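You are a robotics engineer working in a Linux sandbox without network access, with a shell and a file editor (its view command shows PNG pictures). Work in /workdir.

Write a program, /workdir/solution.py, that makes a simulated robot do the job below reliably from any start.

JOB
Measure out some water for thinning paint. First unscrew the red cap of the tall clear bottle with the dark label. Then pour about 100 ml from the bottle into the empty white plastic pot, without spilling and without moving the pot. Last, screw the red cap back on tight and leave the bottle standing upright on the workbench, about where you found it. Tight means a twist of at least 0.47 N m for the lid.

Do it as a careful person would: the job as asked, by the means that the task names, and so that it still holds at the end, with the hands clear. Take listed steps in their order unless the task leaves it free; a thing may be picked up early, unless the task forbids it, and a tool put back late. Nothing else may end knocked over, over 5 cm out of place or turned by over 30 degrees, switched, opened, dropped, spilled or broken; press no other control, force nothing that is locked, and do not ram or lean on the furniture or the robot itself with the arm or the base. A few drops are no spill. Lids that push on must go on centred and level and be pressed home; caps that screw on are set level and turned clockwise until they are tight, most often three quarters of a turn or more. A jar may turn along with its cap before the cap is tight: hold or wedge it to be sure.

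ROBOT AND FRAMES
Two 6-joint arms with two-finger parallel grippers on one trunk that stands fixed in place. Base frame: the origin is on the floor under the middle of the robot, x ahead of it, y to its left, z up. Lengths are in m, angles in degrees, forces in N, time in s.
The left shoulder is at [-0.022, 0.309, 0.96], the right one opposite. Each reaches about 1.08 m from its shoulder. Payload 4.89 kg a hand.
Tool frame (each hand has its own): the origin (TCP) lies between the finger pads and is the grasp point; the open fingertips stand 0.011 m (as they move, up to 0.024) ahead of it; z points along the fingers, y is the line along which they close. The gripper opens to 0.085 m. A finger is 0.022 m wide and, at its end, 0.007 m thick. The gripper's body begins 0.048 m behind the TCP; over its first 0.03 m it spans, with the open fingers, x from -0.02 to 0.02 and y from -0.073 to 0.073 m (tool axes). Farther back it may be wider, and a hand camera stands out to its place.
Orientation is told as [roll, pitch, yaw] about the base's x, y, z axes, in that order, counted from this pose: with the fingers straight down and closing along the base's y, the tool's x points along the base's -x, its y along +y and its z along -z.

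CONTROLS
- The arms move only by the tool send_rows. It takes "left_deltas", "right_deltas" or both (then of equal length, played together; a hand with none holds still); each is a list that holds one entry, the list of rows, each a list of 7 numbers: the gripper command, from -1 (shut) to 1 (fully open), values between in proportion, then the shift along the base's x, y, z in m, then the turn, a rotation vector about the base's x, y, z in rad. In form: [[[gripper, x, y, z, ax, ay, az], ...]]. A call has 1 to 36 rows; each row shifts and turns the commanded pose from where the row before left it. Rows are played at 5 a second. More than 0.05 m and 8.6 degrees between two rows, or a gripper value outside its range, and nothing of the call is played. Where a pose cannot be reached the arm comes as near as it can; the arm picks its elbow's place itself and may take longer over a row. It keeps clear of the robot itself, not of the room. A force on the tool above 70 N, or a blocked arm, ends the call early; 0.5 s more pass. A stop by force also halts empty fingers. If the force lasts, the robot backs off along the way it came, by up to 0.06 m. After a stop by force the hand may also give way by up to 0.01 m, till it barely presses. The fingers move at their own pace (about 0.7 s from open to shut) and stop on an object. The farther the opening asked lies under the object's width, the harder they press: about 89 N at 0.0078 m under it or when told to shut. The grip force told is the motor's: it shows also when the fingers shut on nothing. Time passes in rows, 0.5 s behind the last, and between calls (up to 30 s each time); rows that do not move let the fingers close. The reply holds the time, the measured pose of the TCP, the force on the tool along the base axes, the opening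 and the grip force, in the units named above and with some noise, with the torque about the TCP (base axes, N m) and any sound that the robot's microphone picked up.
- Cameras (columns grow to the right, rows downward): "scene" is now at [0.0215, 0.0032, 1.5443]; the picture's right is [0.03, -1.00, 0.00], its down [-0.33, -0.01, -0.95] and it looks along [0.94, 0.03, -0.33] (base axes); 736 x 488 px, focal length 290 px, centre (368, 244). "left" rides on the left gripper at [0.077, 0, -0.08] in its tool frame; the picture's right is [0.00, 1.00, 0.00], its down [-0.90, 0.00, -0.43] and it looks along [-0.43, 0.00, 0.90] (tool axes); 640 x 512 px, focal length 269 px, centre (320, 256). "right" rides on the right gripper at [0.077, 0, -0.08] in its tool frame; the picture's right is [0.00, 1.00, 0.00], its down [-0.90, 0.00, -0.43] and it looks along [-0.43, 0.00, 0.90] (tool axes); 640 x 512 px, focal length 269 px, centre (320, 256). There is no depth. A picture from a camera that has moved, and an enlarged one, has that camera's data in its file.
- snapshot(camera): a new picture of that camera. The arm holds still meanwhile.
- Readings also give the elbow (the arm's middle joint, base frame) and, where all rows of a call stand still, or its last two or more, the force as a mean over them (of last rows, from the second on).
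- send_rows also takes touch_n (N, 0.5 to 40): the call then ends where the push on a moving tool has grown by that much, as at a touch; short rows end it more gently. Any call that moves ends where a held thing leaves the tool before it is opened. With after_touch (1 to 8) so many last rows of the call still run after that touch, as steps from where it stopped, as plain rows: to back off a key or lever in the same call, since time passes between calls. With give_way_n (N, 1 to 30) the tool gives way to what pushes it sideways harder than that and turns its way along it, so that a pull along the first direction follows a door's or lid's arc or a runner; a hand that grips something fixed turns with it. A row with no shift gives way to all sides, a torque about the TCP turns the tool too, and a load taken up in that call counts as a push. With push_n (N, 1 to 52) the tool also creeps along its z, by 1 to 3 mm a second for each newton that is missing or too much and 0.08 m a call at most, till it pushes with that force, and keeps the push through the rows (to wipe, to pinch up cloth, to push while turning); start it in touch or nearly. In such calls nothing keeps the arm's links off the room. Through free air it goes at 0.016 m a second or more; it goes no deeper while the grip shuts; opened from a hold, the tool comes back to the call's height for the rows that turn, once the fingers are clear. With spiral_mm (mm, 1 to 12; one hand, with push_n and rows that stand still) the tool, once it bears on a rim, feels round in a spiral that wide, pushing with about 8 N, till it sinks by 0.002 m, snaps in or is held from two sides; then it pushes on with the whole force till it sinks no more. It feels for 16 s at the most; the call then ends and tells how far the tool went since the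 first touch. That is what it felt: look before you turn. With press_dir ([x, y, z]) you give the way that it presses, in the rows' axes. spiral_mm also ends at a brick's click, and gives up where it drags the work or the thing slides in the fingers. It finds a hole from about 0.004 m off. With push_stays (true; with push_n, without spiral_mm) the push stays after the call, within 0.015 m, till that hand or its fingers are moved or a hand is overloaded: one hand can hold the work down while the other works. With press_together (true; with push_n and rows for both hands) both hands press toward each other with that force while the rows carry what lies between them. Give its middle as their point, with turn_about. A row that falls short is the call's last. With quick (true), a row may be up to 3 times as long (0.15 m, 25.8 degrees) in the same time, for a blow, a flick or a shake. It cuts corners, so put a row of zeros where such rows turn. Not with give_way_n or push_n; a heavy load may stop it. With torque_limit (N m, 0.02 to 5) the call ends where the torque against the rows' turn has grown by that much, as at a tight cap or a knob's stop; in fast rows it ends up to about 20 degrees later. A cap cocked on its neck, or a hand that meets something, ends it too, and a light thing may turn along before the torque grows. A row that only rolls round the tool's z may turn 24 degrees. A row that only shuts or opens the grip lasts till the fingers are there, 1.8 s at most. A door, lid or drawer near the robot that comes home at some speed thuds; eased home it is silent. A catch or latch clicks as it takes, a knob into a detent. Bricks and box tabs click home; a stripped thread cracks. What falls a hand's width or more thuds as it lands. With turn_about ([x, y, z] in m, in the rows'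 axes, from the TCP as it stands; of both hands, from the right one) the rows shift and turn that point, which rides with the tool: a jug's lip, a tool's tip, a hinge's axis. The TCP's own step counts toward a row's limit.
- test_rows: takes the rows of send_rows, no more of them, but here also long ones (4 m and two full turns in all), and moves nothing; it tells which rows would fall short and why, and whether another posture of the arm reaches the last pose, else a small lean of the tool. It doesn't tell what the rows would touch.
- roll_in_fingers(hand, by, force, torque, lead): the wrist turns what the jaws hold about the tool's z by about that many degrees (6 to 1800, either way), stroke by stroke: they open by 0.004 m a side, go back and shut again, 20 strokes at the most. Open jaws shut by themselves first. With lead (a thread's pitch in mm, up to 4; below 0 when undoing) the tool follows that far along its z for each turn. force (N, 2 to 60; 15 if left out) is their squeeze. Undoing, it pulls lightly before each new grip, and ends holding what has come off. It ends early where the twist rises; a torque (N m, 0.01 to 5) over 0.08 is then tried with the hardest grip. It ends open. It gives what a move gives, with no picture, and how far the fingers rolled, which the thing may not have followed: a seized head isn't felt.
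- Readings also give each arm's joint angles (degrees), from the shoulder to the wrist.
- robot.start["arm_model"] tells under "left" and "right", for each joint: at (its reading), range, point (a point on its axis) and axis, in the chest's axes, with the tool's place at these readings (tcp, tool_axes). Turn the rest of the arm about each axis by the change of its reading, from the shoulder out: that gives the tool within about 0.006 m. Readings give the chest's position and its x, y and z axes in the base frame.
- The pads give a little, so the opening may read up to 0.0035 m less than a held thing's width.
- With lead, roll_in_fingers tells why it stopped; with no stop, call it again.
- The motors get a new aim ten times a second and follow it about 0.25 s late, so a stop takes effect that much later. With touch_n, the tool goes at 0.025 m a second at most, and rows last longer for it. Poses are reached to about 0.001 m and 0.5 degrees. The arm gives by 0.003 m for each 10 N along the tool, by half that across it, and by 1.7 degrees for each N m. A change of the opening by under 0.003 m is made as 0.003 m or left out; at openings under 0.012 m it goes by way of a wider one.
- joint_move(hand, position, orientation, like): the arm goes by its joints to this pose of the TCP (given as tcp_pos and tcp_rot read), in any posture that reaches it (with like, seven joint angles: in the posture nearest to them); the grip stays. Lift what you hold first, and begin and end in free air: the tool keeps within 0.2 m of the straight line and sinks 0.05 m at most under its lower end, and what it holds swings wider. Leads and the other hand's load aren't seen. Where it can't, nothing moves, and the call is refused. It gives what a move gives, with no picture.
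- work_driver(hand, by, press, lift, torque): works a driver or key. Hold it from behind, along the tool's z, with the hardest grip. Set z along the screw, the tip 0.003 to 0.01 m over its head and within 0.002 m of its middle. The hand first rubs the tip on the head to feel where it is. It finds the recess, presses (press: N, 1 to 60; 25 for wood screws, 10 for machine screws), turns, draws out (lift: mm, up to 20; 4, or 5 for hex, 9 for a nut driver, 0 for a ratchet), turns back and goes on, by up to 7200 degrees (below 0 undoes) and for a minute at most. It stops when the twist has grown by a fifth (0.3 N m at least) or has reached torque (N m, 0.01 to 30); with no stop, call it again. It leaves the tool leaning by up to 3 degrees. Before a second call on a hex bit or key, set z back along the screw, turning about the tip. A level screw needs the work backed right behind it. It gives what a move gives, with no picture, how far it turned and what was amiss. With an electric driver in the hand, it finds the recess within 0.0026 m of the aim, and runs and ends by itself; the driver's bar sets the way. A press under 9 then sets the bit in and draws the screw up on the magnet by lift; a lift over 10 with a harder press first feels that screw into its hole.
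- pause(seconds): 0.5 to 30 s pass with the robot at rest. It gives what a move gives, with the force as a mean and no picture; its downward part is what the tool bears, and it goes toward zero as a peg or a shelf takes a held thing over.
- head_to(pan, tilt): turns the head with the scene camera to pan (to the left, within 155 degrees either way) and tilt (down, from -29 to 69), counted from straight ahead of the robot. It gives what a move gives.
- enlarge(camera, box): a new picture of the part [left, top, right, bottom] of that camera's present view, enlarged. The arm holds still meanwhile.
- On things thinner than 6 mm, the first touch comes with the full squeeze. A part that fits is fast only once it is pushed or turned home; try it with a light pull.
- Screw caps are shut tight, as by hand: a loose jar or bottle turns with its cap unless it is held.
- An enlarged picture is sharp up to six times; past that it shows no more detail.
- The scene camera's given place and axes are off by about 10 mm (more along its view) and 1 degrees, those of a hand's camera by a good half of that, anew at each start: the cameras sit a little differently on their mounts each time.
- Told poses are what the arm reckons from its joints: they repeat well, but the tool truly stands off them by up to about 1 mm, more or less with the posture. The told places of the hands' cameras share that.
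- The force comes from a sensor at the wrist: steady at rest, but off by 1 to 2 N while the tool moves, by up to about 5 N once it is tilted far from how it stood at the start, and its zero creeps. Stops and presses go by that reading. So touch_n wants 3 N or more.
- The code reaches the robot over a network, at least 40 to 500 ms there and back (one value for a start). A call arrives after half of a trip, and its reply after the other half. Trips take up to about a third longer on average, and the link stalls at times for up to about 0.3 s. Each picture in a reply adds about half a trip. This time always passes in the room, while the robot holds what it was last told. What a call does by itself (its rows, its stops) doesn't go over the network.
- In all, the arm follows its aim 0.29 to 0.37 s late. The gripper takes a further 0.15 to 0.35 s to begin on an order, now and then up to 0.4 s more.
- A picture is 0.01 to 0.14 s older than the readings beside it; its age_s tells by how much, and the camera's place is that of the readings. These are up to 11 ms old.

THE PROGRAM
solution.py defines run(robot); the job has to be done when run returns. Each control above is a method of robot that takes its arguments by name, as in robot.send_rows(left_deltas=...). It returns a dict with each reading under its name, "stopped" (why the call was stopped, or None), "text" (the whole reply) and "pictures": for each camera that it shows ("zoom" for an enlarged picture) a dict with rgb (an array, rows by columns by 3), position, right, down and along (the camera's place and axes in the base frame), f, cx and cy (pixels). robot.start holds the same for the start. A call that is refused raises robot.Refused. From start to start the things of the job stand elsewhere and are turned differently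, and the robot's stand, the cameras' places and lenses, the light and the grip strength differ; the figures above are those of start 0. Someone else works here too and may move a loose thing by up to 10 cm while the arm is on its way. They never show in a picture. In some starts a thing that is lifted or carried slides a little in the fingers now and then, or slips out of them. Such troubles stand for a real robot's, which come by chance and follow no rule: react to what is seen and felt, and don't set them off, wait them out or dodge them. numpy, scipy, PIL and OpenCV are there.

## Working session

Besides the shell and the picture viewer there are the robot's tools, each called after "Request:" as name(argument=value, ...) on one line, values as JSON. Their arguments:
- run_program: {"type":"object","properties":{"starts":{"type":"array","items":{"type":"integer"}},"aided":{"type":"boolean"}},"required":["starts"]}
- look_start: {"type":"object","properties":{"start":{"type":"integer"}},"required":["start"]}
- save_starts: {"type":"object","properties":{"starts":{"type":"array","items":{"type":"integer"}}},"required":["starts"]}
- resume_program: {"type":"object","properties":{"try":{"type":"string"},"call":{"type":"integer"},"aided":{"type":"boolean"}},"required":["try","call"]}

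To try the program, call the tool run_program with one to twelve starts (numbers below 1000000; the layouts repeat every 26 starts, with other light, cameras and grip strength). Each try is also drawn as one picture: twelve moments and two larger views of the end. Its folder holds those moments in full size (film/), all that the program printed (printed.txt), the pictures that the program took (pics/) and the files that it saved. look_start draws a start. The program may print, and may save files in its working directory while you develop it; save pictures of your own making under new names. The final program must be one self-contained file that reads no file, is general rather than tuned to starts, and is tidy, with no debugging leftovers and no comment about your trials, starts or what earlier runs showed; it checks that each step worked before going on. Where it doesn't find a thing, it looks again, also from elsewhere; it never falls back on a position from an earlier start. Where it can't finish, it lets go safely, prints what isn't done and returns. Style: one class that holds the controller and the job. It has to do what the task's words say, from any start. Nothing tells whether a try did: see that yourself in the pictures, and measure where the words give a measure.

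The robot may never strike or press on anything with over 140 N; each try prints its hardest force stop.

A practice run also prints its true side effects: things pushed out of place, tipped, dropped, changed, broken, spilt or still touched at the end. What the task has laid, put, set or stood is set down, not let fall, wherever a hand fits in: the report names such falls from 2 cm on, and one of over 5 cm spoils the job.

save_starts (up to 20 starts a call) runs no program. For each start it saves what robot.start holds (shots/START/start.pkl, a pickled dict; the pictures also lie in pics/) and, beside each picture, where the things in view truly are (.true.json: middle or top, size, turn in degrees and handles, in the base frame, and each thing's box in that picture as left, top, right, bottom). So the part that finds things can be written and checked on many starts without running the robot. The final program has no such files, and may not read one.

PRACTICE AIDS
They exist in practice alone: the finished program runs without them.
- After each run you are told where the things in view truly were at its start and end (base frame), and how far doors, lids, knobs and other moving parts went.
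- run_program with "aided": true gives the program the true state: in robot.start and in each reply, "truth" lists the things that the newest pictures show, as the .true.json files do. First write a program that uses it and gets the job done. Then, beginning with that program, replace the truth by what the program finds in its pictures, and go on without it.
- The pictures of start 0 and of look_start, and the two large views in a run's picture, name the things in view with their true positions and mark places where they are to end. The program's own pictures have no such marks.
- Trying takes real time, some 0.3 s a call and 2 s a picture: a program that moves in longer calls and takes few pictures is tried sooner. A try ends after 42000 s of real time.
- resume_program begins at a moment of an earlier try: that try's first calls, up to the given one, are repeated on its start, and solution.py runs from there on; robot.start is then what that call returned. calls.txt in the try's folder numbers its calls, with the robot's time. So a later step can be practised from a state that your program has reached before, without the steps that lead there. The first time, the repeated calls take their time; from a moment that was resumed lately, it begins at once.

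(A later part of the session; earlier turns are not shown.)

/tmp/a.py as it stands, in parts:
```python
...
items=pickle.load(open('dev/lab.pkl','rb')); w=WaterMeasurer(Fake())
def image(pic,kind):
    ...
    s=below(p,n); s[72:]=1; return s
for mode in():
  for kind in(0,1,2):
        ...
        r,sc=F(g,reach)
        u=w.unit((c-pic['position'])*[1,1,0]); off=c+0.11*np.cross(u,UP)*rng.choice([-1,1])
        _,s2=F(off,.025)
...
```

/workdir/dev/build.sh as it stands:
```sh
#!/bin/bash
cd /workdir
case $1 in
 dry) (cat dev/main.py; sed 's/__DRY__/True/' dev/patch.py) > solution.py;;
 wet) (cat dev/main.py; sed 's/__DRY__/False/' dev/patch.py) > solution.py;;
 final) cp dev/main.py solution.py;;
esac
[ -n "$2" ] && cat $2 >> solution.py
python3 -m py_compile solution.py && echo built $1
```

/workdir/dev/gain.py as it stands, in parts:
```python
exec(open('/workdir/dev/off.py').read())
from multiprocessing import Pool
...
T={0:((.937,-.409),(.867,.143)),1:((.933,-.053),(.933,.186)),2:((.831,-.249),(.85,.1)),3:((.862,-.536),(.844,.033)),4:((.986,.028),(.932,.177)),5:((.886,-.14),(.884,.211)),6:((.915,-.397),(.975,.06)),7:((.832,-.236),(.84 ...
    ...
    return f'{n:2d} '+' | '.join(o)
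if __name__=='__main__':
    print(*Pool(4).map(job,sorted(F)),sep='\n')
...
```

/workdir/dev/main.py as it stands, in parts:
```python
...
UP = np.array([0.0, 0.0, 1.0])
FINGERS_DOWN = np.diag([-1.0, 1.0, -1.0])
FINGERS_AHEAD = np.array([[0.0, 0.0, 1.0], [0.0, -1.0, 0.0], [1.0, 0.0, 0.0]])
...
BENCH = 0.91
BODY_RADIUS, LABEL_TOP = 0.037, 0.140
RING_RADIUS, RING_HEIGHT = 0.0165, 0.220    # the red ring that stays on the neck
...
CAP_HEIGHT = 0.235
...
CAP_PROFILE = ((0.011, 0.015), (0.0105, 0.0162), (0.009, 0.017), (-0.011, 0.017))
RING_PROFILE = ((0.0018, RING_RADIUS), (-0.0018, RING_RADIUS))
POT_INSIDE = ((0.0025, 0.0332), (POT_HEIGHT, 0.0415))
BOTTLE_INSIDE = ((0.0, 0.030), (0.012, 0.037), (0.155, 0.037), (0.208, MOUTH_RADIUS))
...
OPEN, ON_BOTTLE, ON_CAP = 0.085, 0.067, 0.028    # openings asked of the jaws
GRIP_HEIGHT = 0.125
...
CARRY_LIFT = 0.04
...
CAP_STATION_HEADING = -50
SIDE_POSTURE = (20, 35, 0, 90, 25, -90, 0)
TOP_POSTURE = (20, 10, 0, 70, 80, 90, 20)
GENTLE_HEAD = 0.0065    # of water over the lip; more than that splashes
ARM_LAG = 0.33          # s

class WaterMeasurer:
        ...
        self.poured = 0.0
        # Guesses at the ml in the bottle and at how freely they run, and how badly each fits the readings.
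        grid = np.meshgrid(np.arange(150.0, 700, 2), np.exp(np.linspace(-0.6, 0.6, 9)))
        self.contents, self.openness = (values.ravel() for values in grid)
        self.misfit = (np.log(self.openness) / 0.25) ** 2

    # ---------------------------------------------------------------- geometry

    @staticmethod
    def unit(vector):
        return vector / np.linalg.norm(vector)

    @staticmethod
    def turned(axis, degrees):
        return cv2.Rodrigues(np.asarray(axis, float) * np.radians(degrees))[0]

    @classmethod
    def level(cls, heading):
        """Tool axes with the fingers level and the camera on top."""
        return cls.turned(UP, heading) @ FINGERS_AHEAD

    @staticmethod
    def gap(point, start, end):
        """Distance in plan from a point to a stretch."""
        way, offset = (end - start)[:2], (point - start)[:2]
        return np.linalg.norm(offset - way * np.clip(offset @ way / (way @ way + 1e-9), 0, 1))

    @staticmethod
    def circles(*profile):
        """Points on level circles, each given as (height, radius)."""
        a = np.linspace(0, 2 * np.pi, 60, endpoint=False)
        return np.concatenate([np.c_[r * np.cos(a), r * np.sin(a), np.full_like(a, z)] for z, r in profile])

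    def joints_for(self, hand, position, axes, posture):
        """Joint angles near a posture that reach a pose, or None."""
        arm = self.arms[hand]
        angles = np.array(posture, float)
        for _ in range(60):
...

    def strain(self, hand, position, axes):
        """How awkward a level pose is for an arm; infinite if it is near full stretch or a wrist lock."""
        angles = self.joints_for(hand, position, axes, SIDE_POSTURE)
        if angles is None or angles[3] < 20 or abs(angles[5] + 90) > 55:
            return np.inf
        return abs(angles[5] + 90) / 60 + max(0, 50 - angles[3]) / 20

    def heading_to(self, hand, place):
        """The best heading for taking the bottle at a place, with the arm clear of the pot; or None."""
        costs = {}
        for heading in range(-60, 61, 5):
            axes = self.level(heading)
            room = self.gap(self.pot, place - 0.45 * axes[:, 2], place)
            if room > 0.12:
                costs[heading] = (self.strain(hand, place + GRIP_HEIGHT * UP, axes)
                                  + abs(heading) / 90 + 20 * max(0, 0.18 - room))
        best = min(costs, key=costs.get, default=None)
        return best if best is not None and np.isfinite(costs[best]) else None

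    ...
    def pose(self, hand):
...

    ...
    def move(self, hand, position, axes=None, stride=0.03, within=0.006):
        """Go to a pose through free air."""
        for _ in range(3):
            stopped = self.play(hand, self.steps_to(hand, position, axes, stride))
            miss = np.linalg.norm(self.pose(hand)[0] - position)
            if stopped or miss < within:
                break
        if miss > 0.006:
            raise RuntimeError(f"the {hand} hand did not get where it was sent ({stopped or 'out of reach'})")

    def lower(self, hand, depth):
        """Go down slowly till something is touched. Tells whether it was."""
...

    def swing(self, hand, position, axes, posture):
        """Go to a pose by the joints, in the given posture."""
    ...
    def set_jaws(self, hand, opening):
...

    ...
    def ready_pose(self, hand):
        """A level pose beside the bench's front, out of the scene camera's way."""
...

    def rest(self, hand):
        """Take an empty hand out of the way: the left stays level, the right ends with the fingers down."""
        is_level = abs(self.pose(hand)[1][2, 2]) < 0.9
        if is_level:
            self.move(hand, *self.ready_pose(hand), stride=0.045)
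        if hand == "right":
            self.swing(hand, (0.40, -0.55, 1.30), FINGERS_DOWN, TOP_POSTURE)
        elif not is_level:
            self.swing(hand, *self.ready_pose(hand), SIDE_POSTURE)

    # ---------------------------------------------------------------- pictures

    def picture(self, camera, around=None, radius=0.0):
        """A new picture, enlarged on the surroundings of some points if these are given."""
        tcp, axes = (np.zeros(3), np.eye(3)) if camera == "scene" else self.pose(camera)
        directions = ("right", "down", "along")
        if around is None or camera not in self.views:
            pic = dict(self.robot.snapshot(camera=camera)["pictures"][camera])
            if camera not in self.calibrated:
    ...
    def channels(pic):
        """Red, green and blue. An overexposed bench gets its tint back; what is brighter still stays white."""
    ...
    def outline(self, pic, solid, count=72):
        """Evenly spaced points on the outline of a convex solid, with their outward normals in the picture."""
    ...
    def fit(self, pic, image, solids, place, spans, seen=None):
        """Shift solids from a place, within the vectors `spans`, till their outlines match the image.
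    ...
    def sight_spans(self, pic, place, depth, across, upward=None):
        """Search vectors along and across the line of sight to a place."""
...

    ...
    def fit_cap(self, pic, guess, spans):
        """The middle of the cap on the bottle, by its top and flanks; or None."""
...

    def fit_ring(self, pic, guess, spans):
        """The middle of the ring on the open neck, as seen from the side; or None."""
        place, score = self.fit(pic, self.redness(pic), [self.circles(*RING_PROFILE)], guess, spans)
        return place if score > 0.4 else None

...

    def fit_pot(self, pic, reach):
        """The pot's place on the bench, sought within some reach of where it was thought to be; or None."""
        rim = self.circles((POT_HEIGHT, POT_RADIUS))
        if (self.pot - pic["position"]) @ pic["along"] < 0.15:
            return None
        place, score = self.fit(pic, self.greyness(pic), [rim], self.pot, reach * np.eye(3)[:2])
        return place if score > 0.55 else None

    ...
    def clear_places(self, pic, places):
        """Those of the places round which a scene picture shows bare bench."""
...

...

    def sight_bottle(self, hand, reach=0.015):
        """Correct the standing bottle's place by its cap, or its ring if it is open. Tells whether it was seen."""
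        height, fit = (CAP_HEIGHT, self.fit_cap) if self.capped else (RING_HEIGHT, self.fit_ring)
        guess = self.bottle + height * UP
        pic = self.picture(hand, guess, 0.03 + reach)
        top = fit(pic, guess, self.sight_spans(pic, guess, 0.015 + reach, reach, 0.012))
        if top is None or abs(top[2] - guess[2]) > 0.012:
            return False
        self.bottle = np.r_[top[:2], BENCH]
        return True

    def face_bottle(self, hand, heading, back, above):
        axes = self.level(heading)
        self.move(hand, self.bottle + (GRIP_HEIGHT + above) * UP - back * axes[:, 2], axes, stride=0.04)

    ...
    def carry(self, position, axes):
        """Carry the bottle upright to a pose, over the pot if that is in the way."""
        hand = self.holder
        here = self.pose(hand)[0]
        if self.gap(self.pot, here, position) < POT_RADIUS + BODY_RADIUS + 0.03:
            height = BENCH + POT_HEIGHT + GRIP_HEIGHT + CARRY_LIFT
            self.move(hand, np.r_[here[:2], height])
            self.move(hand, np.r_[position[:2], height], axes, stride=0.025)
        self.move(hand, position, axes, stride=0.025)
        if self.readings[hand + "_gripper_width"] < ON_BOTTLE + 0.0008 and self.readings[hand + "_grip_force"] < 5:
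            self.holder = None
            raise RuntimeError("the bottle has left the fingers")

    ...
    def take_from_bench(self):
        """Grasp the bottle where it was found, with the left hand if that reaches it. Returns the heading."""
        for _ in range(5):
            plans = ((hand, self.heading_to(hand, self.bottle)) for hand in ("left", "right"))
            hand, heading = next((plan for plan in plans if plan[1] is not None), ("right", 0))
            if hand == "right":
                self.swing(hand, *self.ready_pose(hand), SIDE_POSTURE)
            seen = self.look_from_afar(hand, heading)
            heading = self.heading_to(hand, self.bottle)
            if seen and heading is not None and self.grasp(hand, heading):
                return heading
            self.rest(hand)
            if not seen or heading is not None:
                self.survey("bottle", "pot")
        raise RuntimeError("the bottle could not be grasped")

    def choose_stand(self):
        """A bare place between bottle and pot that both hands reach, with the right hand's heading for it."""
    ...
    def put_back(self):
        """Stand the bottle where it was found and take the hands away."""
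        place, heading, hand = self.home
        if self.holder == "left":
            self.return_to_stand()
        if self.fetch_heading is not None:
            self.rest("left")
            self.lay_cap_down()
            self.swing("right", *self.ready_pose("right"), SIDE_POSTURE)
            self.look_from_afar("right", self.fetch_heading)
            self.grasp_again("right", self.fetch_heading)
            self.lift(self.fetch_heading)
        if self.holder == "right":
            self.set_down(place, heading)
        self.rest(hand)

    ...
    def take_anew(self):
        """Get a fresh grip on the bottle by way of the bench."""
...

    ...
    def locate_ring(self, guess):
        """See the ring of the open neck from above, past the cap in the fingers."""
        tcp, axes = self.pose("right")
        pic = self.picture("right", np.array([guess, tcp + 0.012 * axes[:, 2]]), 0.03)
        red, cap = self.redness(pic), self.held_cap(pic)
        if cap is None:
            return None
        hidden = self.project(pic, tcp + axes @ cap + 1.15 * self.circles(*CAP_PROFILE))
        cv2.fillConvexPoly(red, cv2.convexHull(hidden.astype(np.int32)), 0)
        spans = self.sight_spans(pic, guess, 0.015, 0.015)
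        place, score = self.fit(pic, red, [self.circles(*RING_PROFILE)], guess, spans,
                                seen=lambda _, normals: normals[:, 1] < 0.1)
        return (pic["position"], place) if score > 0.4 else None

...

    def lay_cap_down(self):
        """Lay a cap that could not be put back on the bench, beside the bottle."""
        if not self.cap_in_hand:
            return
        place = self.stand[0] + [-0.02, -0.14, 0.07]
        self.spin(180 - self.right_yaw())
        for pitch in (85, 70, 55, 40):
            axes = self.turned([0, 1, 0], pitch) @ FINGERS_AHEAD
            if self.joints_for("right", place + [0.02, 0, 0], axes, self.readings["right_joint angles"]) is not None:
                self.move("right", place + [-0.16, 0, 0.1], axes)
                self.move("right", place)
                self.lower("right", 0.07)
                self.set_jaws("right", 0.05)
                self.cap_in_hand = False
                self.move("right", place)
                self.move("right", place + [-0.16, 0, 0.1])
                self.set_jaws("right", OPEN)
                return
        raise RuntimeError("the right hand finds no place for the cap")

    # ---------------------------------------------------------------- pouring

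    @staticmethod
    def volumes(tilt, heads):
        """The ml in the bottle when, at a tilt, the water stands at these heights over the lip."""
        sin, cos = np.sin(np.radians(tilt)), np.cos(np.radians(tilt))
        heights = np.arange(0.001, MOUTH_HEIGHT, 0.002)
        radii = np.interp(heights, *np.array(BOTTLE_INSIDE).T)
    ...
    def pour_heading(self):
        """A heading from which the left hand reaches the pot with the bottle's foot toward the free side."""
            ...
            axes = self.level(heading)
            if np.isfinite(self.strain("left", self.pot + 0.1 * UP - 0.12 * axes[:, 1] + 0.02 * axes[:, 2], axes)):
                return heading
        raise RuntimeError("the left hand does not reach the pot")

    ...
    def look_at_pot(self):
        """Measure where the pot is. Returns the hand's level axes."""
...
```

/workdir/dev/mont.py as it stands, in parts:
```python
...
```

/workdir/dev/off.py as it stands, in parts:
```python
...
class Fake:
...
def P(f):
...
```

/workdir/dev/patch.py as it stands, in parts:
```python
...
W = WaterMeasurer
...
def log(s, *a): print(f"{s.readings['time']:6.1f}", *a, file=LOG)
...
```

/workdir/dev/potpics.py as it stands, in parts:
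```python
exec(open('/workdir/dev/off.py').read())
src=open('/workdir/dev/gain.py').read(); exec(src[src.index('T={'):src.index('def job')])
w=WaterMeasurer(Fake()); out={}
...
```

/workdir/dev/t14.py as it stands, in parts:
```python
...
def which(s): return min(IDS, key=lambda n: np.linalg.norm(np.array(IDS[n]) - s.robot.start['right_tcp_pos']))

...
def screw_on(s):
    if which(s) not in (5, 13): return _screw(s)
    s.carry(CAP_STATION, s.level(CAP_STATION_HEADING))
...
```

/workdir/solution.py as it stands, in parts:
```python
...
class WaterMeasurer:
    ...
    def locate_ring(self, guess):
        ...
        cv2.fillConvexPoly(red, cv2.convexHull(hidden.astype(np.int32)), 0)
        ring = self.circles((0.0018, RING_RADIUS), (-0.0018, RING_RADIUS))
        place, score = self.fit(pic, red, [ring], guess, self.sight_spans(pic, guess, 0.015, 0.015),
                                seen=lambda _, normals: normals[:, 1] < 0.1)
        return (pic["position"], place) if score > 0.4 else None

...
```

View /tmp/m.png

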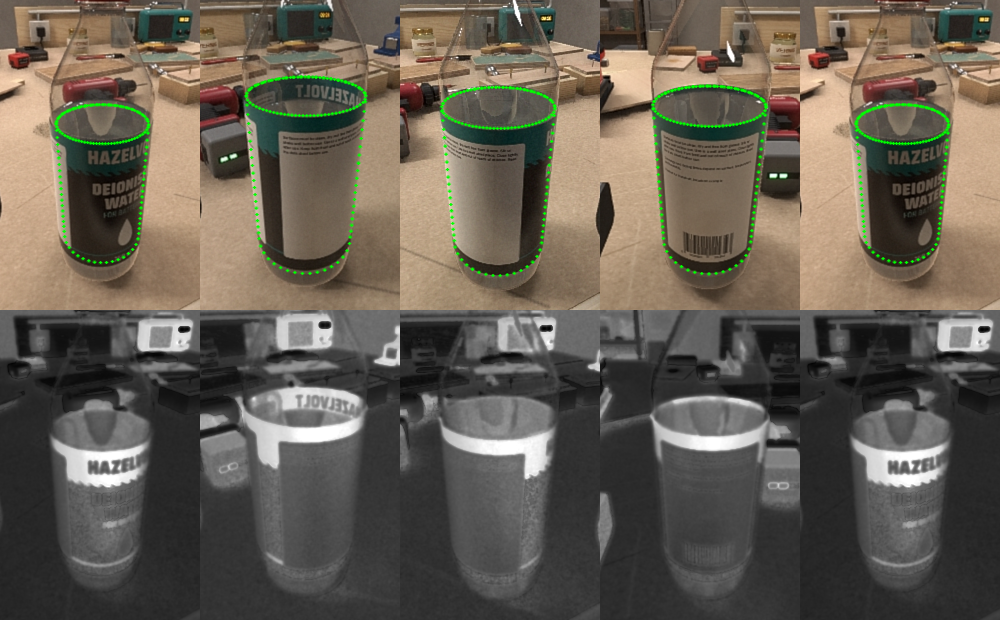

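```bash
cd /workdir; grep calibrate runs/014_start13/log.txt | cut -c1-90; cat > /tmp/b.py <<'EOF'
src=open('/tmp/a.py').read(); exec(src[:src.index('for mode in')])
for it in items[-2:]: it[1]['position']=it[1]['position']-[0,0,.003]-np.array(eval(sys.argv[1]))/1000
for zs in(0,.006):
  for bottom in(.02,.022):
    body=[w.circles((bottom,BODY_RADIUS),(LABEL_TOP,BODY_RADIUS))]
    rng=np.random.default_rng(0); E=[]
    for name,pic,c,dist in items:
        reach=.025 if dist<.25 else .08
        g=c+np.r_[rng.uniform(-.7,.7,2)*reach,0]; im=image(pic,1)
        F=lambda g,reach: w.fit(pic,im,top+body,g,np.diag([reach,reach,zs])[:3 if zs else 2],seen=both)
        r,sc=F(g,reach)
        u=w.unit((c-pic['position'])*[1,1,0]); off=c+0.11*np.cross(u,UP)*rng.choice([-1,1])
        _,s2=F(off,.025)
        E.append([dist,1000*(r-c)@u,1000*(r-c)@np.cross(u,UP),sc,s2])
    E=np.array(E)
    print(zs,bottom,*['%s depth %.1f sd %.1f max %.0f side %.1f min %.2f false %.2f |'%(t,e[:,1].mean(),e[:,1].std(),np.abs(e[:,1]).max(),np.abs(e[:,2]).max(),e[:,3].min(),e[:,4].max()) for t,e in(('near',E[E[:,0]<.25]),('far',E[E[:,0]>.25]))],E[-2,[1,3]].round(2).tolist())
EOF
python3 /tmp/b.py "$(grep calibrate runs/014_start13/log.txt | sed -n 2p | sed 's/.*moved \[ *\(.*\)\].*/\1/' | tr -s ' ' ',' | sed 's/,$//')"
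```

```text
  12.0    fit calibrate [ 536.7 -310.7 1097.6] moved [-0.2  1.8  2.5] 0.96
  45.6    fit calibrate [ 526.1   64.1 1100.9] moved [-5.9  1.9  6.3] 0.89
  64.1    fit calibrate [ 567.2  -99.1 1255.3] moved [-2.1 -0.6 -0.2] 0.84
0 0.02 near depth 1.3 sd 1.4 max 4 side 1.6 min 0.64 false 0.28 | far depth 2.1 sd 4.1 max 12 side 3.7 min 0.70 false 0.34 | [2.91, 0.64]
0 0.022 near depth 1.3 sd 1.7 max 4 side 1.7 min 0.64 false 0.26 | far depth 2.0 sd 4.3 max 11 side 3.9 min 0.71 false 0.35 | [3.42, 0.64]
0.006 0.02 near depth 0.8 sd 2.1 max 7 side 1.6 min 0.63 false 0.37 | far depth 7.6 sd 7.4 max 25 side 3.6 min 0.71 false 0.38 | [-0.9, 0.63]
0.006 0.022 near depth 0.5 sd 2.1 max 6 side 1.7 min 0.62 false 0.37 | far depth 7.1 sd 8.2 max 25 side 3.8 min 0.71 false 0.37 | [-1.68, 0.62]
```

```bash
cd /workdir; cat > /tmp/b.py <<'EOF'
src=open('/tmp/a.py').read(); exec(src[:src.index('for mode in')])
rim=[w.circles((0,BODY_RADIUS))]; E=[]
for d in sorted(glob.glob('runs/01[124]_*')):
  for f in sorted(glob.glob(d+'/pics/*_left.png'))[2::2]:
    pic=P(f); y=pic['right']; z=.9*pic['along']-.43*pic['down']; x=np.cross(y,z); tcp=pic['position']-.077*x+.08*z
    if x[2]<.98 or pic['position'][2]<1.135: continue
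    sp=np.array([.027*x,.008*y,.018*z]); o=[]
    for g in(1,1.25):
      q=dict(pic,rgb=np.clip(pic['rgb']*float(g),0,255).astype(np.uint8))
      for k in(0,1): o.append(w.fit(q,image(q,k),rim,tcp,sp,seen=below))
    E.append([s for _,s in o]+[1000*np.linalg.norm(o[0][0]-o[1][0]),1000*(o[0][0]-tcp)@x])
E=np.array(E); np.set_printoptions(precision=2)
print(len(E)); A=E[np.argsort(E[:,0])]; print(A[:22]); H=E[E[:,0]>.7]; print(len(H),H.min(0),H.mean(0),H.max(0))
EOF
python3 /tmp/b.py
```

```text
93
[[  0.27   0.26   0.25   0.24  37.26  30.51]
 [  0.31   0.24   0.31   0.21  24.8    6.49]
 [  0.32   0.25   0.32   0.25  38.8   25.41]
 [  0.35   0.36   0.35   0.36   6.57  16.75]
 [  0.35   0.26   0.36   0.27  56.18  21.14]
 [  0.44   0.5    0.44   0.52   4.37 -11.39]
 [  0.58   0.52   0.58   0.72  23.67   6.41]
 [  0.58   0.57   0.58   0.58  20.02   5.87]
 [  0.59   0.52   0.59   0.69  22.7    5.97]
 [  0.59   0.56   0.59   0.56   4.41   5.88]
 [  0.64   0.89   0.64   0.91   0.66  15.73]
 [  0.65   0.53   0.65   0.55  10.88   1.76]
 [  0.7    0.61   0.71   0.61   3.62  11.05]
 [  0.73   0.6    0.73   0.6    1.29   1.92]
 [  0.74   0.8    0.74   0.8    0.13  21.55]
 [  0.75   0.56   0.75   0.55   1.57   6.89]
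 [  0.76   0.9    0.76   0.9    0.62  15.16]
 [  0.78   0.83   0.79   0.83   0.42  12.87]
 [  0.78   0.91   0.78   0.91   0.75  14.73]
 [  0.79   0.83   0.75   0.78   0.42  13.03]
 [  0.79   0.91   0.79   0.9    0.34  15.26]
 [  0.79   0.56   0.8    0.58  13.51   8.68]]
81 [0.7  0.52 0.71 0.54 0.06 1.92] [ 0.91  0.88  0.91  0.87  1.09 13.49] [ 0.99  0.99  0.99  0.99 23.9  23.17]
```

```bash
cd /workdir; python3 - <<'EOF'
p='dev/main.py'; s=open(p).read()
def rep(a,b,n=1):
    global s
    assert s.count(a)==n,(s.count(a),a)
    s=s.replace(a,b)
def between(a,b,new):
    global s
    i=s.index(a); j=s.index(b,i); s=s[:i]+new+s[j:]
rep("BODY_RADIUS, LABEL_TOP = 0.037, 0.140","BODY_RADIUS, LABEL_FOOT, LABEL_TOP = 0.037, 0.020, 0.140")
between('    def fit_ring(','    def fit_pot(','''    @staticmethod
    def lower_side(normals):
        """For a rim seen from above, with the wall under it showing all round: 1 if that is inside the outline."""
        return -np.sign(normals[:, 1]) * (np.abs(normals[:, 1]) > 0.3)

    def fit_label(self, pic, guess, spans):
        """The middle of the label's upper edge, seen from close above; or None."""
        r, g, _ = (np.log(c + 3) for c in self.channels(pic))
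        place, score = self.fit(pic, np.clip(g - r, -0.3, 0.3) - 2 * r, [self.circles((0, BODY_RADIUS))], guess, spans,
                                seen=lambda _, normals: self.lower_side(normals))
        return place if score > 0.5 else None

    def fit_body(self, pic, reach):
        """The standing bottle's place on the bench, by its whole label; or None."""
        r, _, b = (np.log(c + 3) for c in self.channels(pic))
        top, foot = (LABEL_TOP, BODY_RADIUS), (LABEL_FOOT, BODY_RADIUS)
        place, score = self.fit(pic, 5 * np.clip(b - r, -0.5, 0.1) - r, [self.circles(top), self.circles(top, foot)],
                                self.bottle, reach * np.eye(3)[:2],
                                seen=lambda p, n: np.where(p[:, 2] > LABEL_TOP - 0.001, self.lower_side(n), 1))
        return place if score > 0.48 else None

''')
between('    def sight_bottle(','    def face_bottle','''    def sight_bottle(self, hand, reach=0.015):
        """Correct the standing bottle's place by its cap, or its label if it is open. Tells whether it was seen."""
        if self.capped:
            guess = self.bottle + CAP_HEIGHT * UP
            pic = self.picture(hand, guess, 0.03 + reach)
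            cap = self.fit_cap(pic, guess, self.sight_spans(pic, guess, 0.015 + reach, reach, 0.012))
            place = None if cap is None or abs(cap[2] - guess[2]) > 0.012 else np.r_[cap[:2], BENCH]
        else:
            place = self.fit_body(self.picture(hand), 0.01 + reach)
        if place is not None:
            self.bottle = place
        return place is not None

''')
between('    def lay_cap_down(','    # ---------------------------------------------------------------- pouring','''    def lay_cap_down(self):
        """Lay a cap that could not be put back on the bench, beside the bottle and clear of its own place."""
        if not self.cap_in_hand:
            return
        place = max((self.stand[0] + [-0.03, -aside, 0.07] for aside in (0.14, 0.28)),
                    key=lambda point: min(np.linalg.norm((point - self.home[0])[:2]), 0.1))
        for pitch in (55, 40, 25):
            axes = self.turned([0, 1, 0], pitch) @ FINGERS_AHEAD
            if self.joints_for("right", place + [0.02, 0, 0], axes, SIDE_POSTURE) is not None:
                self.swing("right", *self.ready_pose("right"), SIDE_POSTURE)
                self.move("right", place + [-0.1, 0, 0.1], axes)
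                self.move("right", place)
                self.lower("right", 0.07)
                self.set_jaws("right", 0.05)
                self.cap_in_hand = False
                self.move("right", place)
                self.set_jaws("right", OPEN)
                self.move("right", *self.ready_pose("right"))
                return
        raise RuntimeError("the right hand finds no place for the cap")

''')
rep('''RING_PROFILE = ((0.0018, RING_RADIUS), (-0.0018, RING_RADIUS))
''','')
rep('''        spans = self.sight_spans(pic, guess, 0.015, 0.015)
        place, score = self.fit(pic, red, [self.circles(*RING_PROFILE)], guess, spans,
''','''        ring = self.circles((0.0018, RING_RADIUS), (-0.0018, RING_RADIUS))
        place, score = self.fit(pic, red, [ring], guess, self.sight_spans(pic, guess, 0.015, 0.015),
''')
open(p,'w').write(s)
EOF
cat > /tmp/b.py <<'EOF'
src=open('/tmp/a.py').read(); exec(src[:src.index('for mode in')])
for it in items[-2:]: it[1]['position']=it[1]['position']-[0,0,.003]-np.array([-5.9,1.9,6.3])/1000
for gain in(.6,1,1.3,1.6):
    rng=np.random.default_rng(0); E=[]
    for name,pic,c,dist in items:
        reach=.025 if dist<.25 else .08; w.bottle=c+np.r_[rng.uniform(-.7,.7,2)*reach,0]
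        r=w.fit_body(dict(pic,rgb=np.clip(pic['rgb']*float(gain),0,255).astype(np.uint8)),reach); E.append([dist,99 if r is None else 1000*np.linalg.norm(r-c),w.sc])
    E=np.array(E); print(gain,[(e[:,1].max().round(1),e[:,2].min().round(2)) for e in(E[E[:,0]<.25],E[E[:,0]>.25])])
EOF
python3 /tmp/b.py | sed 's/np.float64//g'; sed -n '/Resume/p' /dev/null; for s in 8 11 15; do echo "== $s"; grep -E "survey|look_from_afar|grasp|fit_pot \(|line_up" runs/014_start$s/log.txt | cut -c1-75 | head -22 | tr -s ' ' | tr '\n' '|'; echo; done
```

```text
0.6 [((4.3), (0.65)), ((11.0), (0.7))]
1 [((4.3), (0.64)), ((11.6), (0.7))]
1.3 [((4.6), (0.6)), ((11.5), (0.66))]
1.6 [((4.7), (0.53)), ((99.0), (0.32))]
== 8
 6.0 survey ('bottle', 'pot') [ 670. -397. 910.] [808. 176. 910.]| 11.2 fit_pot (pic,0.050) -> None | 11.2 look_from_afar (left,-45) -> True B[788, -365, 1031]t0y-48 P[831, 26| 21.8 fit_pot (pic,0.050) -> None | 21.8 look_from_afar (right,-5) -> True B[788, -365, 1031]t0y-48 P[831, 26| 29.3 grasp (right,-5) -> True B[788, -365, 1032]t0y-48 P[831, 268, 953]t0| 29.3 fit_pot (pic,0.120) -> [831.2 265.4 910. ] | 56.5 fit_pot (pic,0.050) -> [829.8 268.6 910. ] | 56.5 look_from_afar (left,-15) -> True B[830, 46, 1031]t0y-23 P[831, 268,| 63.8 grasp (left,-15) -> True B[830, 46, 1032]t0y-23 P[831, 268, 953]t0y-| 138.2 fit_pot (pic,0.050) -> [830.5 271.5 910. ] | 138.2 fit_pot (pic,0.070) -> [788.1 265.8 910. ] | 143.8 fit_pot (pic,0.070) -> [788.1 265.8 910. ] | 143.8 line_up () -> 0.119 | 228.7 fit_pot (pic,0.050) -> [826.9 263.1 910. ] | 228.7 look_from_afar (right,20) -> True B[830, 47, 1031]t0y-29 P[831, 268,| 235.9 grasp (right,20) -> True B[830, 48, 1032]t0y-29 P[831, 268, 953]t0y-|
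== 11
 7.0 survey ('bottle', 'pot') [999. -65. 910.] [928. 254. 910.]| 14.6 fit_pot (pic,0.050) -> [932.9 243.4 910. ] | 14.6 look_from_afar (right,15) -> True B[894, -80, 1031]t0y70 P[930, 243,| 23.1 grasp (right,10) -> True B[894, -80, 1032]t0y70 P[930, 243, 953]t0y1| 23.1 fit_pot (pic,0.120) -> [926.4 240. 910. ] | 49.8 fit_pot (pic,0.050) -> [928.8 239.8 910. ] | 49.8 look_from_afar (left,-15) -> True B[926, 19, 1031]t0y81 P[930, 243, | 59.0 grasp (left,-15) -> True B[927, 19, 1032]t0y81 P[930, 243, 953]t0y14| 131.6 fit_pot (pic,0.050) -> None | 133.2 survey ('pot',) [926. 18.9 910. ] [928. 257. 910.]| 136.1 fit_pot (pic,0.050) -> [930.2 244. 910. ] | 136.1 fit_pot (pic,0.070) -> [930.7 256.3 910. ] | 142.4 fit_pot (pic,0.070) -> [930.6 256.4 910. ] | 142.4 line_up () -> 0.117 | 224.1 fit_pot (pic,0.050) -> [929.4 240.7 910. ] | 224.1 look_from_afar (right,20) -> True B[924, 20, 1031]t0y72 P[930, 243, | 232.6 grasp (right,20) -> True B[924, 20, 1032]t0y71 P[930, 243, 953]t0y14|
== 15
 7.0 survey ('bottle', 'pot') [924. -71. 910.] [940. 165. 910.]| 11.4 fit_pot (pic,0.050) -> [902.8 172.6 910. ] | 11.4 look_from_afar (left,-20) -> True B[891, -56, 1031]t0y-121 P[905, 17| 14.1 grasp (left,-25) -> False B[891, -56, 1031]t0y-121 P[905, 174, 953]t| 19.0 survey ('bottle', 'pot') [924. -71. 910.] [940. 165. 910.]| 23.4 fit_pot (pic,0.050) -> [902.5 173.3 910. ] | 23.4 look_from_afar (left,-20) -> True B[891, -56, 1031]t0y-121 P[905, 17| 31.9 grasp (left,-20) -> True B[891, -56, 1032]t0y-121 P[905, 174, 953]t0| 113.7 fit_pot (pic,0.050) -> [905.2 176.5 910. ] | 115.4 fit_pot (pic,0.050) -> [904.4 176.3 910. ] | 115.4 fit_pot (pic,0.070) -> [939.7 166. 910. ] | 122.1 fit_pot (pic,0.070) -> [939.5 166.1 910. ] | 122.1 line_up () -> 0.118 |
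```

```bash
cd /workdir; cat >> dev/t14.py <<'EOF'
_lu = W.line_up
def line_up(s):
    if which(s) in (2, 10, 12): s.look_at_pot(); s.take_anew()
    return _lu(s)
W.line_up = line_up
EOF
sed -i 's/if which(s) not in (5, 13)/if which(s) not in (4, 13)/' dev/t14.py; dev/build.sh dry dev/t14.py
```

```text
built dry
```

Request:
run_program(starts=[4,13,7,2,10,12], aided=true)

```text
start 4: the program ran to its end; ended at 155 s after 75 calls; force stops 0; side effects: spirit/cap is still touched; picture: runs/015_start4/film.png
truly, at the start (base frame, m): deionised water bottle middle [0.986, 0.028, 1.031], turned -123.0 degrees; mixing pot middle [0.932, 0.177, 0.953], turned 19.0 degrees
truly, at the end (base frame, m): deionised water bottle middle [0.986, 0.028, 1.031], turned -121.0 degrees; mixing pot middle [0.932, 0.177, 0.953], turned 19.0 degrees; lid middle [0.519, -0.32, 1.25], turned 19.0 degrees
truly, parts that move: fixings drawer slides from 0 (shut) to 340 (open) mm: 0 at the start, 0 to 0 on the way, 0 at the end; driver trigger slides from 0 (shut) to 8 (open) mm: -0 at the start, -0 to -0 on the way, -0 at the end; sander switch slides from 0 (shut) to 14 (open) mm: -0 at the start, -0 to -0 on the way, -0 at the end; driver chuck turns from 0 (shut) to 360 (open) degrees: -0 at the start, -0 to -0 on the way, -0 at the end; abrasives drawer slides from 0 (shut) to 340 (open) mm: 0 at the start, 0 to 0 on the way, 0 at the end
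not done: screwing the cap on: forced
not done: the bottle is left open
not done: laying the cap down: the right hand finds no place for the cap

start 13: the program ran to its end; ended at 177 s after 99 calls; force stops 0; side effects: spirit/cap is still touched; picture: runs/015_start13/film.png
truly, at the start (base frame, m): deionised water bottle middle [0.788, -0.359, 1.031], turned -109.0 degrees; mixing pot middle [0.753, 0.169, 0.953], turned 6.0 degrees
truly, at the end (base frame, m): deionised water bottle middle [0.748, -0.043, 1.031], turned -84.0 degrees; mixing pot middle [0.753, 0.169, 0.953], turned 6.0 degrees; lid middle [0.52, -0.319, 1.253], turned 68.0 degrees
truly, parts that move: driver trigger slides from 0 (shut) to 8 (open) mm: -0 at the start, -0 to -0 on the way, -0 at the end; tools drawer slides from 0 (shut) to 340 (open) mm: 0 at the start, 0 to 0 on the way, 0 at the end; driver chuck turns from 0 (shut) to 360 (open) degrees: -0 at the start, -0 to -0 on the way, -0 at the end; fixings drawer slides from 0 (shut) to 340 (open) mm: 0 at the start, 0 to 0 on the way, 0 at the end; first screw slides from 0 (shut) to 18 (open) mm: 0 at the start, 0 to 0 on the way, 0 at the end; second screw slides from 0 (shut) to 18 (open) mm: 0 at the start, 0 to 0 on the way, 0 at the end; abrasives drawer slides from 0 (shut) to 340 (open) mm: 0 at the start, 0 to 0 on the way, 0 at the end
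not done: screwing the cap on: forced
not done: standing the bottle back: it found no way there; nothing moved
not done: the bottle is left open
not done: laying the cap down: it found no way there; nothing moved

start 7: the program ran to its end; ended at 182 s after 88 calls; force stops 0; side effects: none; picture: runs/015_start7/film.png
truly, at the start (base frame, m): deionised water bottle middle [0.832, -0.236, 1.031], turned -93.0 degrees; mixing pot middle [0.843, 0.223, 0.953], turned 174.0 degrees; lid middle [0.832, -0.236, 1.145], turned -93.0 degrees
truly, at the end (base frame, m): deionised water bottle middle [0.832, -0.237, 1.031], turned -98.0 degrees; mixing pot middle [0.843, 0.223, 0.953], turned 174.0 degrees; lid middle [0.832, -0.237, 1.146], turned -12.0 degrees
truly, parts that move: fixings drawer slides from 0 (shut) to 340 (open) mm: 0 at the start, 0 to 0 on the way, 0 at the end; driver trigger slides from 0 (shut) to 8 (open) mm: -0 at the start, -0 to -0 on the way, -0 at the end; driver chuck turns from 0 (shut) to 360 (open) degrees: -0 at the start, -0 to -0 on the way, -0 at the end; tools drawer slides from 0 (shut) to 340 (open) mm: 0 at the start, 0 to 0 on the way, 0 at the end; abrasives drawer slides from 0 (shut) to 340 (open) mm: 0 at the start, 0 to 0 on the way, 0 at the end
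done: 100 ml poured, cap tight, bottle back in its place

start 2: the program ran to its end; ended at 161 s after 75 calls; force stops 0; side effects: none; picture: runs/015_start2/film.png
truly, at the start (base frame, m): deionised water bottle middle [0.83, -0.25, 1.031], turned -90.0 degrees; mixing pot middle [0.85, 0.1, 0.953], turned -90.0 degrees
truly, at the end (base frame, m): deionised water bottle middle [0.828, -0.247, 1.031], turned -99.0 degrees; mixing pot middle [0.85, 0.1, 0.953], turned -90.0 degrees; lid middle [0.828, -0.247, 1.146], turned -8.0 degrees
truly, parts that move: fixings drawer slides from 0 (shut) to 340 (open) mm: 0 at the start, 0 to 0 on the way, 0 at the end; driver trigger slides from 0 (shut) to 8 (open) mm: -0 at the start, -0 to -0 on the way, -0 at the end; driver chuck turns from 0 (shut) to 360 (open) degrees: -0 at the start, -0 to -0 on the way, -0 at the end; abrasives drawer slides from 0 (shut) to 340 (open) mm: 0 at the start, 0 to 0 on the way, 0 at the end
not done: measuring out the water: the left hand did not get where it was sent (out of reach)

start 10: the program ran to its end; ended at 217 s after 102 calls; force stops 0; side effects: none; picture: runs/015_start10/film.png
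truly, at the start (base frame, m): deionised water bottle middle [0.953, 0.064, 1.031], turned 150.0 degrees; mixing pot middle [0.832, 0.221, 0.953], turned 133.0 degrees
truly, at the end (base frame, m): deionised water bottle middle [0.951, 0.064, 1.031], turned 134.0 degrees; mixing pot middle [0.832, 0.221, 0.953], turned 133.0 degrees
truly, parts that move: fixings drawer slides from 0 (shut) to 340 (open) mm: 0 at the start, 0 to 0 on the way, 0 at the end; driver trigger slides from 0 (shut) to 8 (open) mm: -0 at the start, -0 to -0 on the way, -0 at the end; driver chuck turns from 0 (shut) to 360 (open) degrees: -0 at the start, -0 to -0 on the way, -0 at the end; sander switch slides from 0 (shut) to 14 (open) mm: -0 at the start, -0 to -0 on the way, -0 at the end; first screw slides from 0 (shut) to 18 (open) mm: 0 at the start, 0 to 0 on the way, 0 at the end; abrasives drawer slides from 0 (shut) to 340 (open) mm: 0 at the start, 0 to 0 on the way, 0 at the end
done: 100 ml poured, cap tight, bottle back in its place

start 12: the program ran to its end; ended at 278 s after 149 calls; force stops 0; side effects: none; picture: runs/015_start12/film.png
truly, at the start (base frame, m): deionised water bottle middle [1.04, -0.262, 1.031], turned 109.0 degrees; mixing pot middle [0.896, 0.164, 0.953], turned 73.0 degrees
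truly, at the end (base frame, m): deionised water bottle middle [1.044, -0.263, 1.031], turned 104.0 degrees; mixing pot middle [0.896, 0.164, 0.953], turned 73.0 degrees
truly, parts that move: driver trigger slides from 0 (shut) to 8 (open) mm: -0 at the start, -0 to -0 on the way, -0 at the end; fixings drawer slides from 0 (shut) to 340 (open) mm: 0 at the start, 0 to 0 on the way, 0 at the end; driver chuck turns from 0 (shut) to 360 (open) degrees: -0 at the start, -0 to -0 on the way, -0 at the end; tools drawer slides from 0 (shut) to 340 (open) mm: 0 at the start, 0 to 0 on the way, 0 at the end; first screw slides from 0 (shut) to 18 (open) mm: 0 at the start, 0 to 0 on the way, 0 at the end; second screw slides from 0 (shut) to 18 (open) mm: 0 at the start, 0 to 0 on the way, 0 at the end; abrasives drawer slides from 0 (shut) to 340 (open) mm: 0 at the start, 0 to 0 on the way, 0 at the end
done: 100 ml poured, cap tight, bottle back in its place
```

```bash
cd /workdir; sed -n '/turn_cap_off/,$p' runs/015_start2/log.txt | sed -n 8,26p | cut -c1-260; grep -h -A1 "fit fit_body" runs/015_*/log.txt | grep -E "fit_body|grasp|set_down" | cut -c1-110
```

```text
  81.0 look_both_ways (f,-180) -> [ 570.1  -99.4 1175. ] B[569, -100, 1072]t0y-105 P[850, 100, 953]t0y-90 L[570, -100, 1240]t0y72
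  88.3    fit fit_pot [848.4 104.7 910. ] moved [-27.6 -18.3   0. ] 1.0
  88.3 fit_pot (pic,0.050) -> [848.4 104.7 910. ] 
  89.8    fit fit_pot [847.7 104.5 910. ] moved [-0.7 -0.3  0. ] 1.0
  89.8 fit_pot (pic,0.050) -> [847.7 104.5 910. ] 
  89.8    fit fit_label [ 707.9  284.9 1107.8] moved [-0.3 -0.1 12.6] 0.98
  99.8    fit fit_label [ 826.7 -242.1 1172.3] moved [-0.5  0.4 12.8] 0.95
  99.8 has_slid () -> False 
 104.5    fit fit_label [ 569.8 -100.1 1086.8] moved [ 0.1  0.3 12.4] 0.96
 108.5    fit fit_cap [ 577.3 -103.1 1227.1] moved [ 7.3 -1.5 -6.5] 0.67
 108.5 held_cap (pic) -> [-7.3 -0.8 18.6] 
 108.5    fit locate_ring [ 571.2 -100.4 1173.1] moved [ 1.6 -0.1  6.3] 0.87
 111.5    fit fit_cap [ 564.3 -100.5 1228.7] moved [-5.4  1.1 -5.3] 0.74
 111.5 held_cap (pic) -> [-5.5 -0.6 17.4] 
 111.5    fit locate_ring [ 568.9  -98.7 1173.3] moved [-0.7  1.6  6.5] 0.92
 111.5 look_both_ways (f,180) -> [ 570.   -99.5 1173.2] B[570, -100, 1071]t0y-105 P[850, 100, 953]t0y-90 L[570, -102, 1232]t0y-108
 111.5    fit fit_cap [ 564.4 -100.5 1228.7] moved [-5.4  1.1 -5.3] 0.73
 111.5 held_cap () -> [-5.5 -0.6 17.3] 
 111.5    fit fit_label [ 569.7  -99.9 1086.8] moved [ 0.1  0.3 12.3] 0.96
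 115.6    fit fit_body [959.   62.7 910. ] moved [4.1 0.  0. ] 0.79
 115.6 set_down ([954.9  62.7 910. ],0) -> None B[955, 62, 1031]t0y141 P[832, 221, 953]t0y133 L[519, -320, 124
 117.1    fit fit_body [959.2  62.3 910. ] moved [ 0.2 -0.3  0. ] 0.78
 123.0 grasp (left,0) -> True B[955, 63, 1032]t0y141 P[832, 221, 953]t0y133 L[519, -320, 1240]t0y-86
 146.1    fit fit_body [894.  -58.6 910. ] moved [ 4.4 -1.6  0. ] 0.87
 146.1 set_down ([889.5 -56.9 910. ],-20) -> None B[891, -58, 1031]t0y123 P[896, 164, 953]t0y73 L[519, -319, 1
 147.4    fit fit_body [893.6 -58.2 910. ] moved [-0.4  0.4  0. ] 0.86
 152.9 grasp (left,-20) -> True B[892, -58, 1032]t0y123 P[896, 164, 953]t0y73 L[519, -319, 1239]t1y-91
 173.9    fit fit_body [751.6 -44.2 910. ] moved [ 2.8 -2.1  0. ] 0.63
 173.9 set_down ([748.8 -42.1 910. ],-25) -> None B[748, -43, 1031]t0y-84 P[753, 169, 953]t0y6 L[520, -319, 12
 151.7    fit fit_body [988.   29.6 910. ] moved [0.7 1.1 0. ] 0.82
 151.7 set_down ([987.3  28.5 910. ],-15) -> None B[986, 28, 1031]t0y-121 P[932, 177, 953]t0y19 L[519, -320, 1
```

```bash
cd /workdir; python3 - <<'EOF'
p='dev/main.py'; s=open(p).read()
def rep(a,b,n=1):
    global s
    assert s.count(a)==n,(s.count(a),a)
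    s=s.replace(a,b)
def between(a,b,new):
    global s
    i=s.index(a); j=s.index(b,i); s=s[:i]+new+s[j:]
rep('''        if miss > 0.006:
''','''        if miss > max(within, 0.006):
''')
rep('''(self.strain(hand, place + GRIP_HEIGHT * UP, axes)''','''(self.strain(hand, place + (GRIP_HEIGHT + CARRY_LIFT) * UP, axes)''')
rep('''            self.move(hand, np.r_[here[:2], height])
            self.move(hand, np.r_[position[:2], height], axes, stride=0.025)
        self.move(hand, position, axes, stride=0.025)
''','''            self.move(hand, np.r_[here[:2], height], within=0.025)
            self.move(hand, np.r_[position[:2], height], axes, stride=0.025, within=0.025)
        self.move(hand, position, axes, stride=0.025)
''')
between('    def rest(self, hand):','    # ---------------------------------------------------------------- pictures','''    def park(self, hand):
        """Take a hand out to the side with the fingers down."""
        if abs(self.pose(hand)[1][2, 2]) < 0.9:
            self.move(hand, *self.ready_pose(hand), stride=0.045)
        self.swing(hand, (0.40, 0.55 if hand == "left" else -0.55, 1.30), FINGERS_DOWN, TOP_POSTURE)

    def get_ready(self, hand):
        """Bring a hand to its level pose. The wrist turns over out at the side, where there is room."""
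        if abs(self.pose(hand)[1][2, 2]) < 0.9:
            self.move(hand, *self.ready_pose(hand), stride=0.045)
        else:
            self.park(hand)
            self.swing(hand, *self.ready_pose(hand), SIDE_POSTURE)

    def rest(self, hand):
        """Take a hand out of the way, in the posture that it mostly works in."""
        if hand == "left":
            self.get_ready(hand)
        else:
            self.park(hand)

''')
rep('''            if hand == "right":
                self.swing(hand, *self.ready_pose(hand), SIDE_POSTURE)
''','''            if hand == "right":
                self.get_ready(hand)
''')
rep('''            self.lay_cap_down()
            self.swing("right", *self.ready_pose("right"), SIDE_POSTURE)
''','''            self.lay_cap_down()
            self.get_ready("right")
''')
between('    def lay_cap_down(','    # ---------------------------------------------------------------- pouring','''    def lay_cap_down(self):
        """Lay a cap that could not be put back on a bare part of the bench, clear of the bottle's places."""
        if not self.cap_in_hand:
            return
        self.get_ready("right")
        axes = self.turned([0, 1, 0], 40) @ FINGERS_AHEAD
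        places = np.array([[x, y, BENCH] for x in np.arange(0.92, 0.7, -0.03) for y in (-0.2, -0.3, -0.1, -0.4)])
        for place in self.clear_places(self.picture("scene"), places):
            above = place + 0.07 * UP
            if (abs(place[1] - self.bottle[1]) > 0.13 and np.linalg.norm(place - self.home[0]) > 0.1
                    and self.joints_for("right", above + [0.02, 0, 0], axes, SIDE_POSTURE) is not None):
                self.move("right", above + [-0.1, 0, 0.1], axes)
                self.move("right", above)
                self.lower("right", 0.07)
                self.cap_in_hand = False
                self.set_jaws("right", 0.05)
                self.move("right", above)
                self.set_jaws("right", OPEN)
                self.get_ready("right")
                return
        raise RuntimeError("the right hand finds no place for the cap")

''')
open(p,'w').write(s)
EOF
cat > dev/reach.py <<'EOF'
exec(open('/workdir/dev/off.py').read())
from multiprocessing import Pool
src=open('/workdir/dev/gain.py').read(); exec(src[src.index('T={'):src.index('def job')])
class Wm(WaterMeasurer):
    picture=lambda s,*a:{'right':UP,'down':UP}; fit_cap=lambda s,*a:None; update_pot=lambda s,*a:0; clear_places=lambda s,p,q:q
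def job(bp):
    w=Wm(Fake()); w.bottle,w.pot=(np.r_[x,BENCH] for x in bp)
    try: ph=w.pour_heading()
    except RuntimeError: return 'NOPOUR'
    h=w.heading_to('left',w.bottle)
    if h is not None: return f'L{h}'
    h=w.heading_to('right',w.bottle)
    if h is None: return 'NOREACH'
    try: p,fh=w.choose_stand()
    except RuntimeError: return 'NOSTAND'
    return f'R{h} {np.round((p-w.pot)[:2]*1000).astype(int).tolist()}'
if __name__=='__main__':
    pool=Pool(4); print(dict(zip(T,pool.map(job,T.values()))))
    rng=np.random.default_rng(0); C=[]
    while len(C)<200:
        b=rng.uniform([.72,-.58],[1.06,.1]); p=rng.uniform([.73,-.03],[1.0,.3])
        if np.linalg.norm(b-p)>.15: C.append((b,p))
    R=pool.map(job,C); print(sum(r[0]=='L' for r in R),sum(r[0]=='R' for r in R))
    for c,r in zip(C,R):
        if r[0]=='N': print(r,np.round(c,2).tolist())
EOF
time python3 dev/reach.py
```

```text
{0: 'R-5 [0, -220]', 1: 'L-20', 2: 'L-35', 3: 'R-15 [-20, -200]', 4: 'L-15', 5: 'L-25', 6: 'R-5 [-45, -140]', 7: 'L-35', 8: 'R-5 [0, -220]', 9: 'L-30', 10: 'L0', 11: 'L-25', 12: 'R0 [0, -220]', 13: 'R-5 [0, -220]', 15: 'L-20'}
55 133
NOSTAND [[1.04, -0.54], [0.96, -0.01]]
NOSTAND [[1.04, -0.49], [0.96, -0.01]]
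NOSTAND [[0.92, -0.17], [0.99, -0.01]]
NOREACH [[1.06, -0.05], [0.86, 0.11]]
NOSTAND [[0.91, -0.25], [0.97, -0.0]]
NOSTAND [[0.84, -0.36], [0.98, 0.04]]
NOSTAND [[0.73, -0.45], [0.99, 0.02]]
NOREACH [[1.01, -0.02], [0.84, 0.12]]
NOREACH [[1.03, -0.07], [0.8, 0.28]]
NOSTAND [[0.98, -0.36], [0.96, -0.03]]
NOREACH [[1.02, 0.02], [0.88, 0.2]]
NOREACH [[1.02, 0.0], [0.87, 0.09]]
real	1m26.150s
user	2m39.728s
sys	0m0.139s
```

```bash
cd /workdir; python3 - <<'EOF'
p='dev/main.py'; s=open(p).read()
def rep(a,b,n=1):
    global s
    assert s.count(a)==n,(s.count(a),a)
    s=s.replace(a,b)
rep('''TOP_POSTURE = (20''','''EASY_BEND, LEAST_BEND = 20, 7    # degrees at the elbow
TOP_POSTURE = (20''')
rep('''SIDE_POSTURE = (20, 35, 0, 90, 25, -90, 0)
EASY_BEND, LEAST_BEND = 20, 7    # degrees at the elbow
TOP_POSTURE = (20, 10, 0, 70, 80, 90, 20)
''','''SIDE_POSTURE = (20, 35, 0, 90, 25, -90, 0)
TOP_POSTURE = (20, 10, 0, 70, 80, 90, 20)
EASY_BEND, LEAST_BEND = 20, 7    # degrees at the elbow
''')
rep('''    def strain(self, hand, position, axes):
        """How awkward a level pose is for an arm; infinite if it is near full stretch or a wrist lock."""''','''    def strain(self, hand, position, axes, bend):
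        """How awkward a level pose is for an arm; infinite if the elbow has less bend or the wrist nears its lock."""''')
rep("angles[3] < 20 or","angles[3] < bend or")
rep("    def heading_to(self, hand, place):","    def heading_to(self, hand, place, bend=LEAST_BEND):")
rep("(GRIP_HEIGHT + CARRY_LIFT) * UP, axes)\n                                  +","(GRIP_HEIGHT + CARRY_LIFT) * UP, axes, bend)\n                                  +")
rep('''            plans = ((hand, self.heading_to(hand, self.bottle)) for hand in ("left", "right"))
            hand, heading = next((plan for plan in plans if plan[1] is not None), ("right", 0))
''','''            plans = ((hand, bend, self.heading_to(hand, self.bottle, bend))
                     for bend in (EASY_BEND, LEAST_BEND) for hand in ("left", "right"))
            hand, bend, heading = next((plan for plan in plans if plan[2] is not None), ("right", LEAST_BEND, 0))
''')
rep('''            heading = self.heading_to(hand, self.bottle)
            if seen and''','''            heading = self.heading_to(hand, self.bottle, bend)
            if seen and''')
rep('''            if np.isfinite(self.strain("left", self.pot + 0.1 * UP - 0.12 * axes[:, 1] + 0.02 * axes[:, 2], axes)):
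''','''            beside = self.pot + 0.1 * UP - 0.12 * axes[:, 1] + 0.02 * axes[:, 2]
            if np.isfinite(self.strain("left", beside, axes, EASY_BEND)):
''')
open(p,'w').write(s)
p='dev/reach.py'; s=open(p).read()
rep("""    h=w.heading_to('left',w.bottle)
    if h is not None: return f'L{h}'
    h=w.heading_to('right',w.bottle)
    if h is None: return 'NOREACH'
""","""    for bend,hand in((20,'left'),(20,'right'),(7,'left'),(7,'right')):
        h=w.heading_to(hand,w.bottle,bend)
        if h is not None: break
    else: return 'NOREACH'
    if hand=='left': return f'L{h}'
""")
open(p,'w').write(s)
EOF
python3 dev/reach.py
```

```text
{0: 'R-5 [0, -220]', 1: 'L-20', 2: 'L-35', 3: 'R-15 [-20, -200]', 4: 'L-15', 5: 'L-25', 6: 'R-5 [-45, -140]', 7: 'L-35', 8: 'R-5 [0, -220]', 9: 'L-30', 10: 'L0', 11: 'L-25', 12: 'R0 [0, -220]', 13: 'R-5 [0, -220]', 15: 'L-20'}
55 139
NOSTAND [[0.92, -0.17], [0.99, -0.01]]
NOREACH [[1.06, -0.05], [0.86, 0.11]]
NOSTAND [[0.91, -0.25], [0.97, -0.0]]
NOSTAND [[0.98, -0.36], [0.96, -0.03]]
NOREACH [[1.02, 0.02], [0.88, 0.2]]
NOREACH [[1.02, 0.0], [0.87, 0.09]]
```

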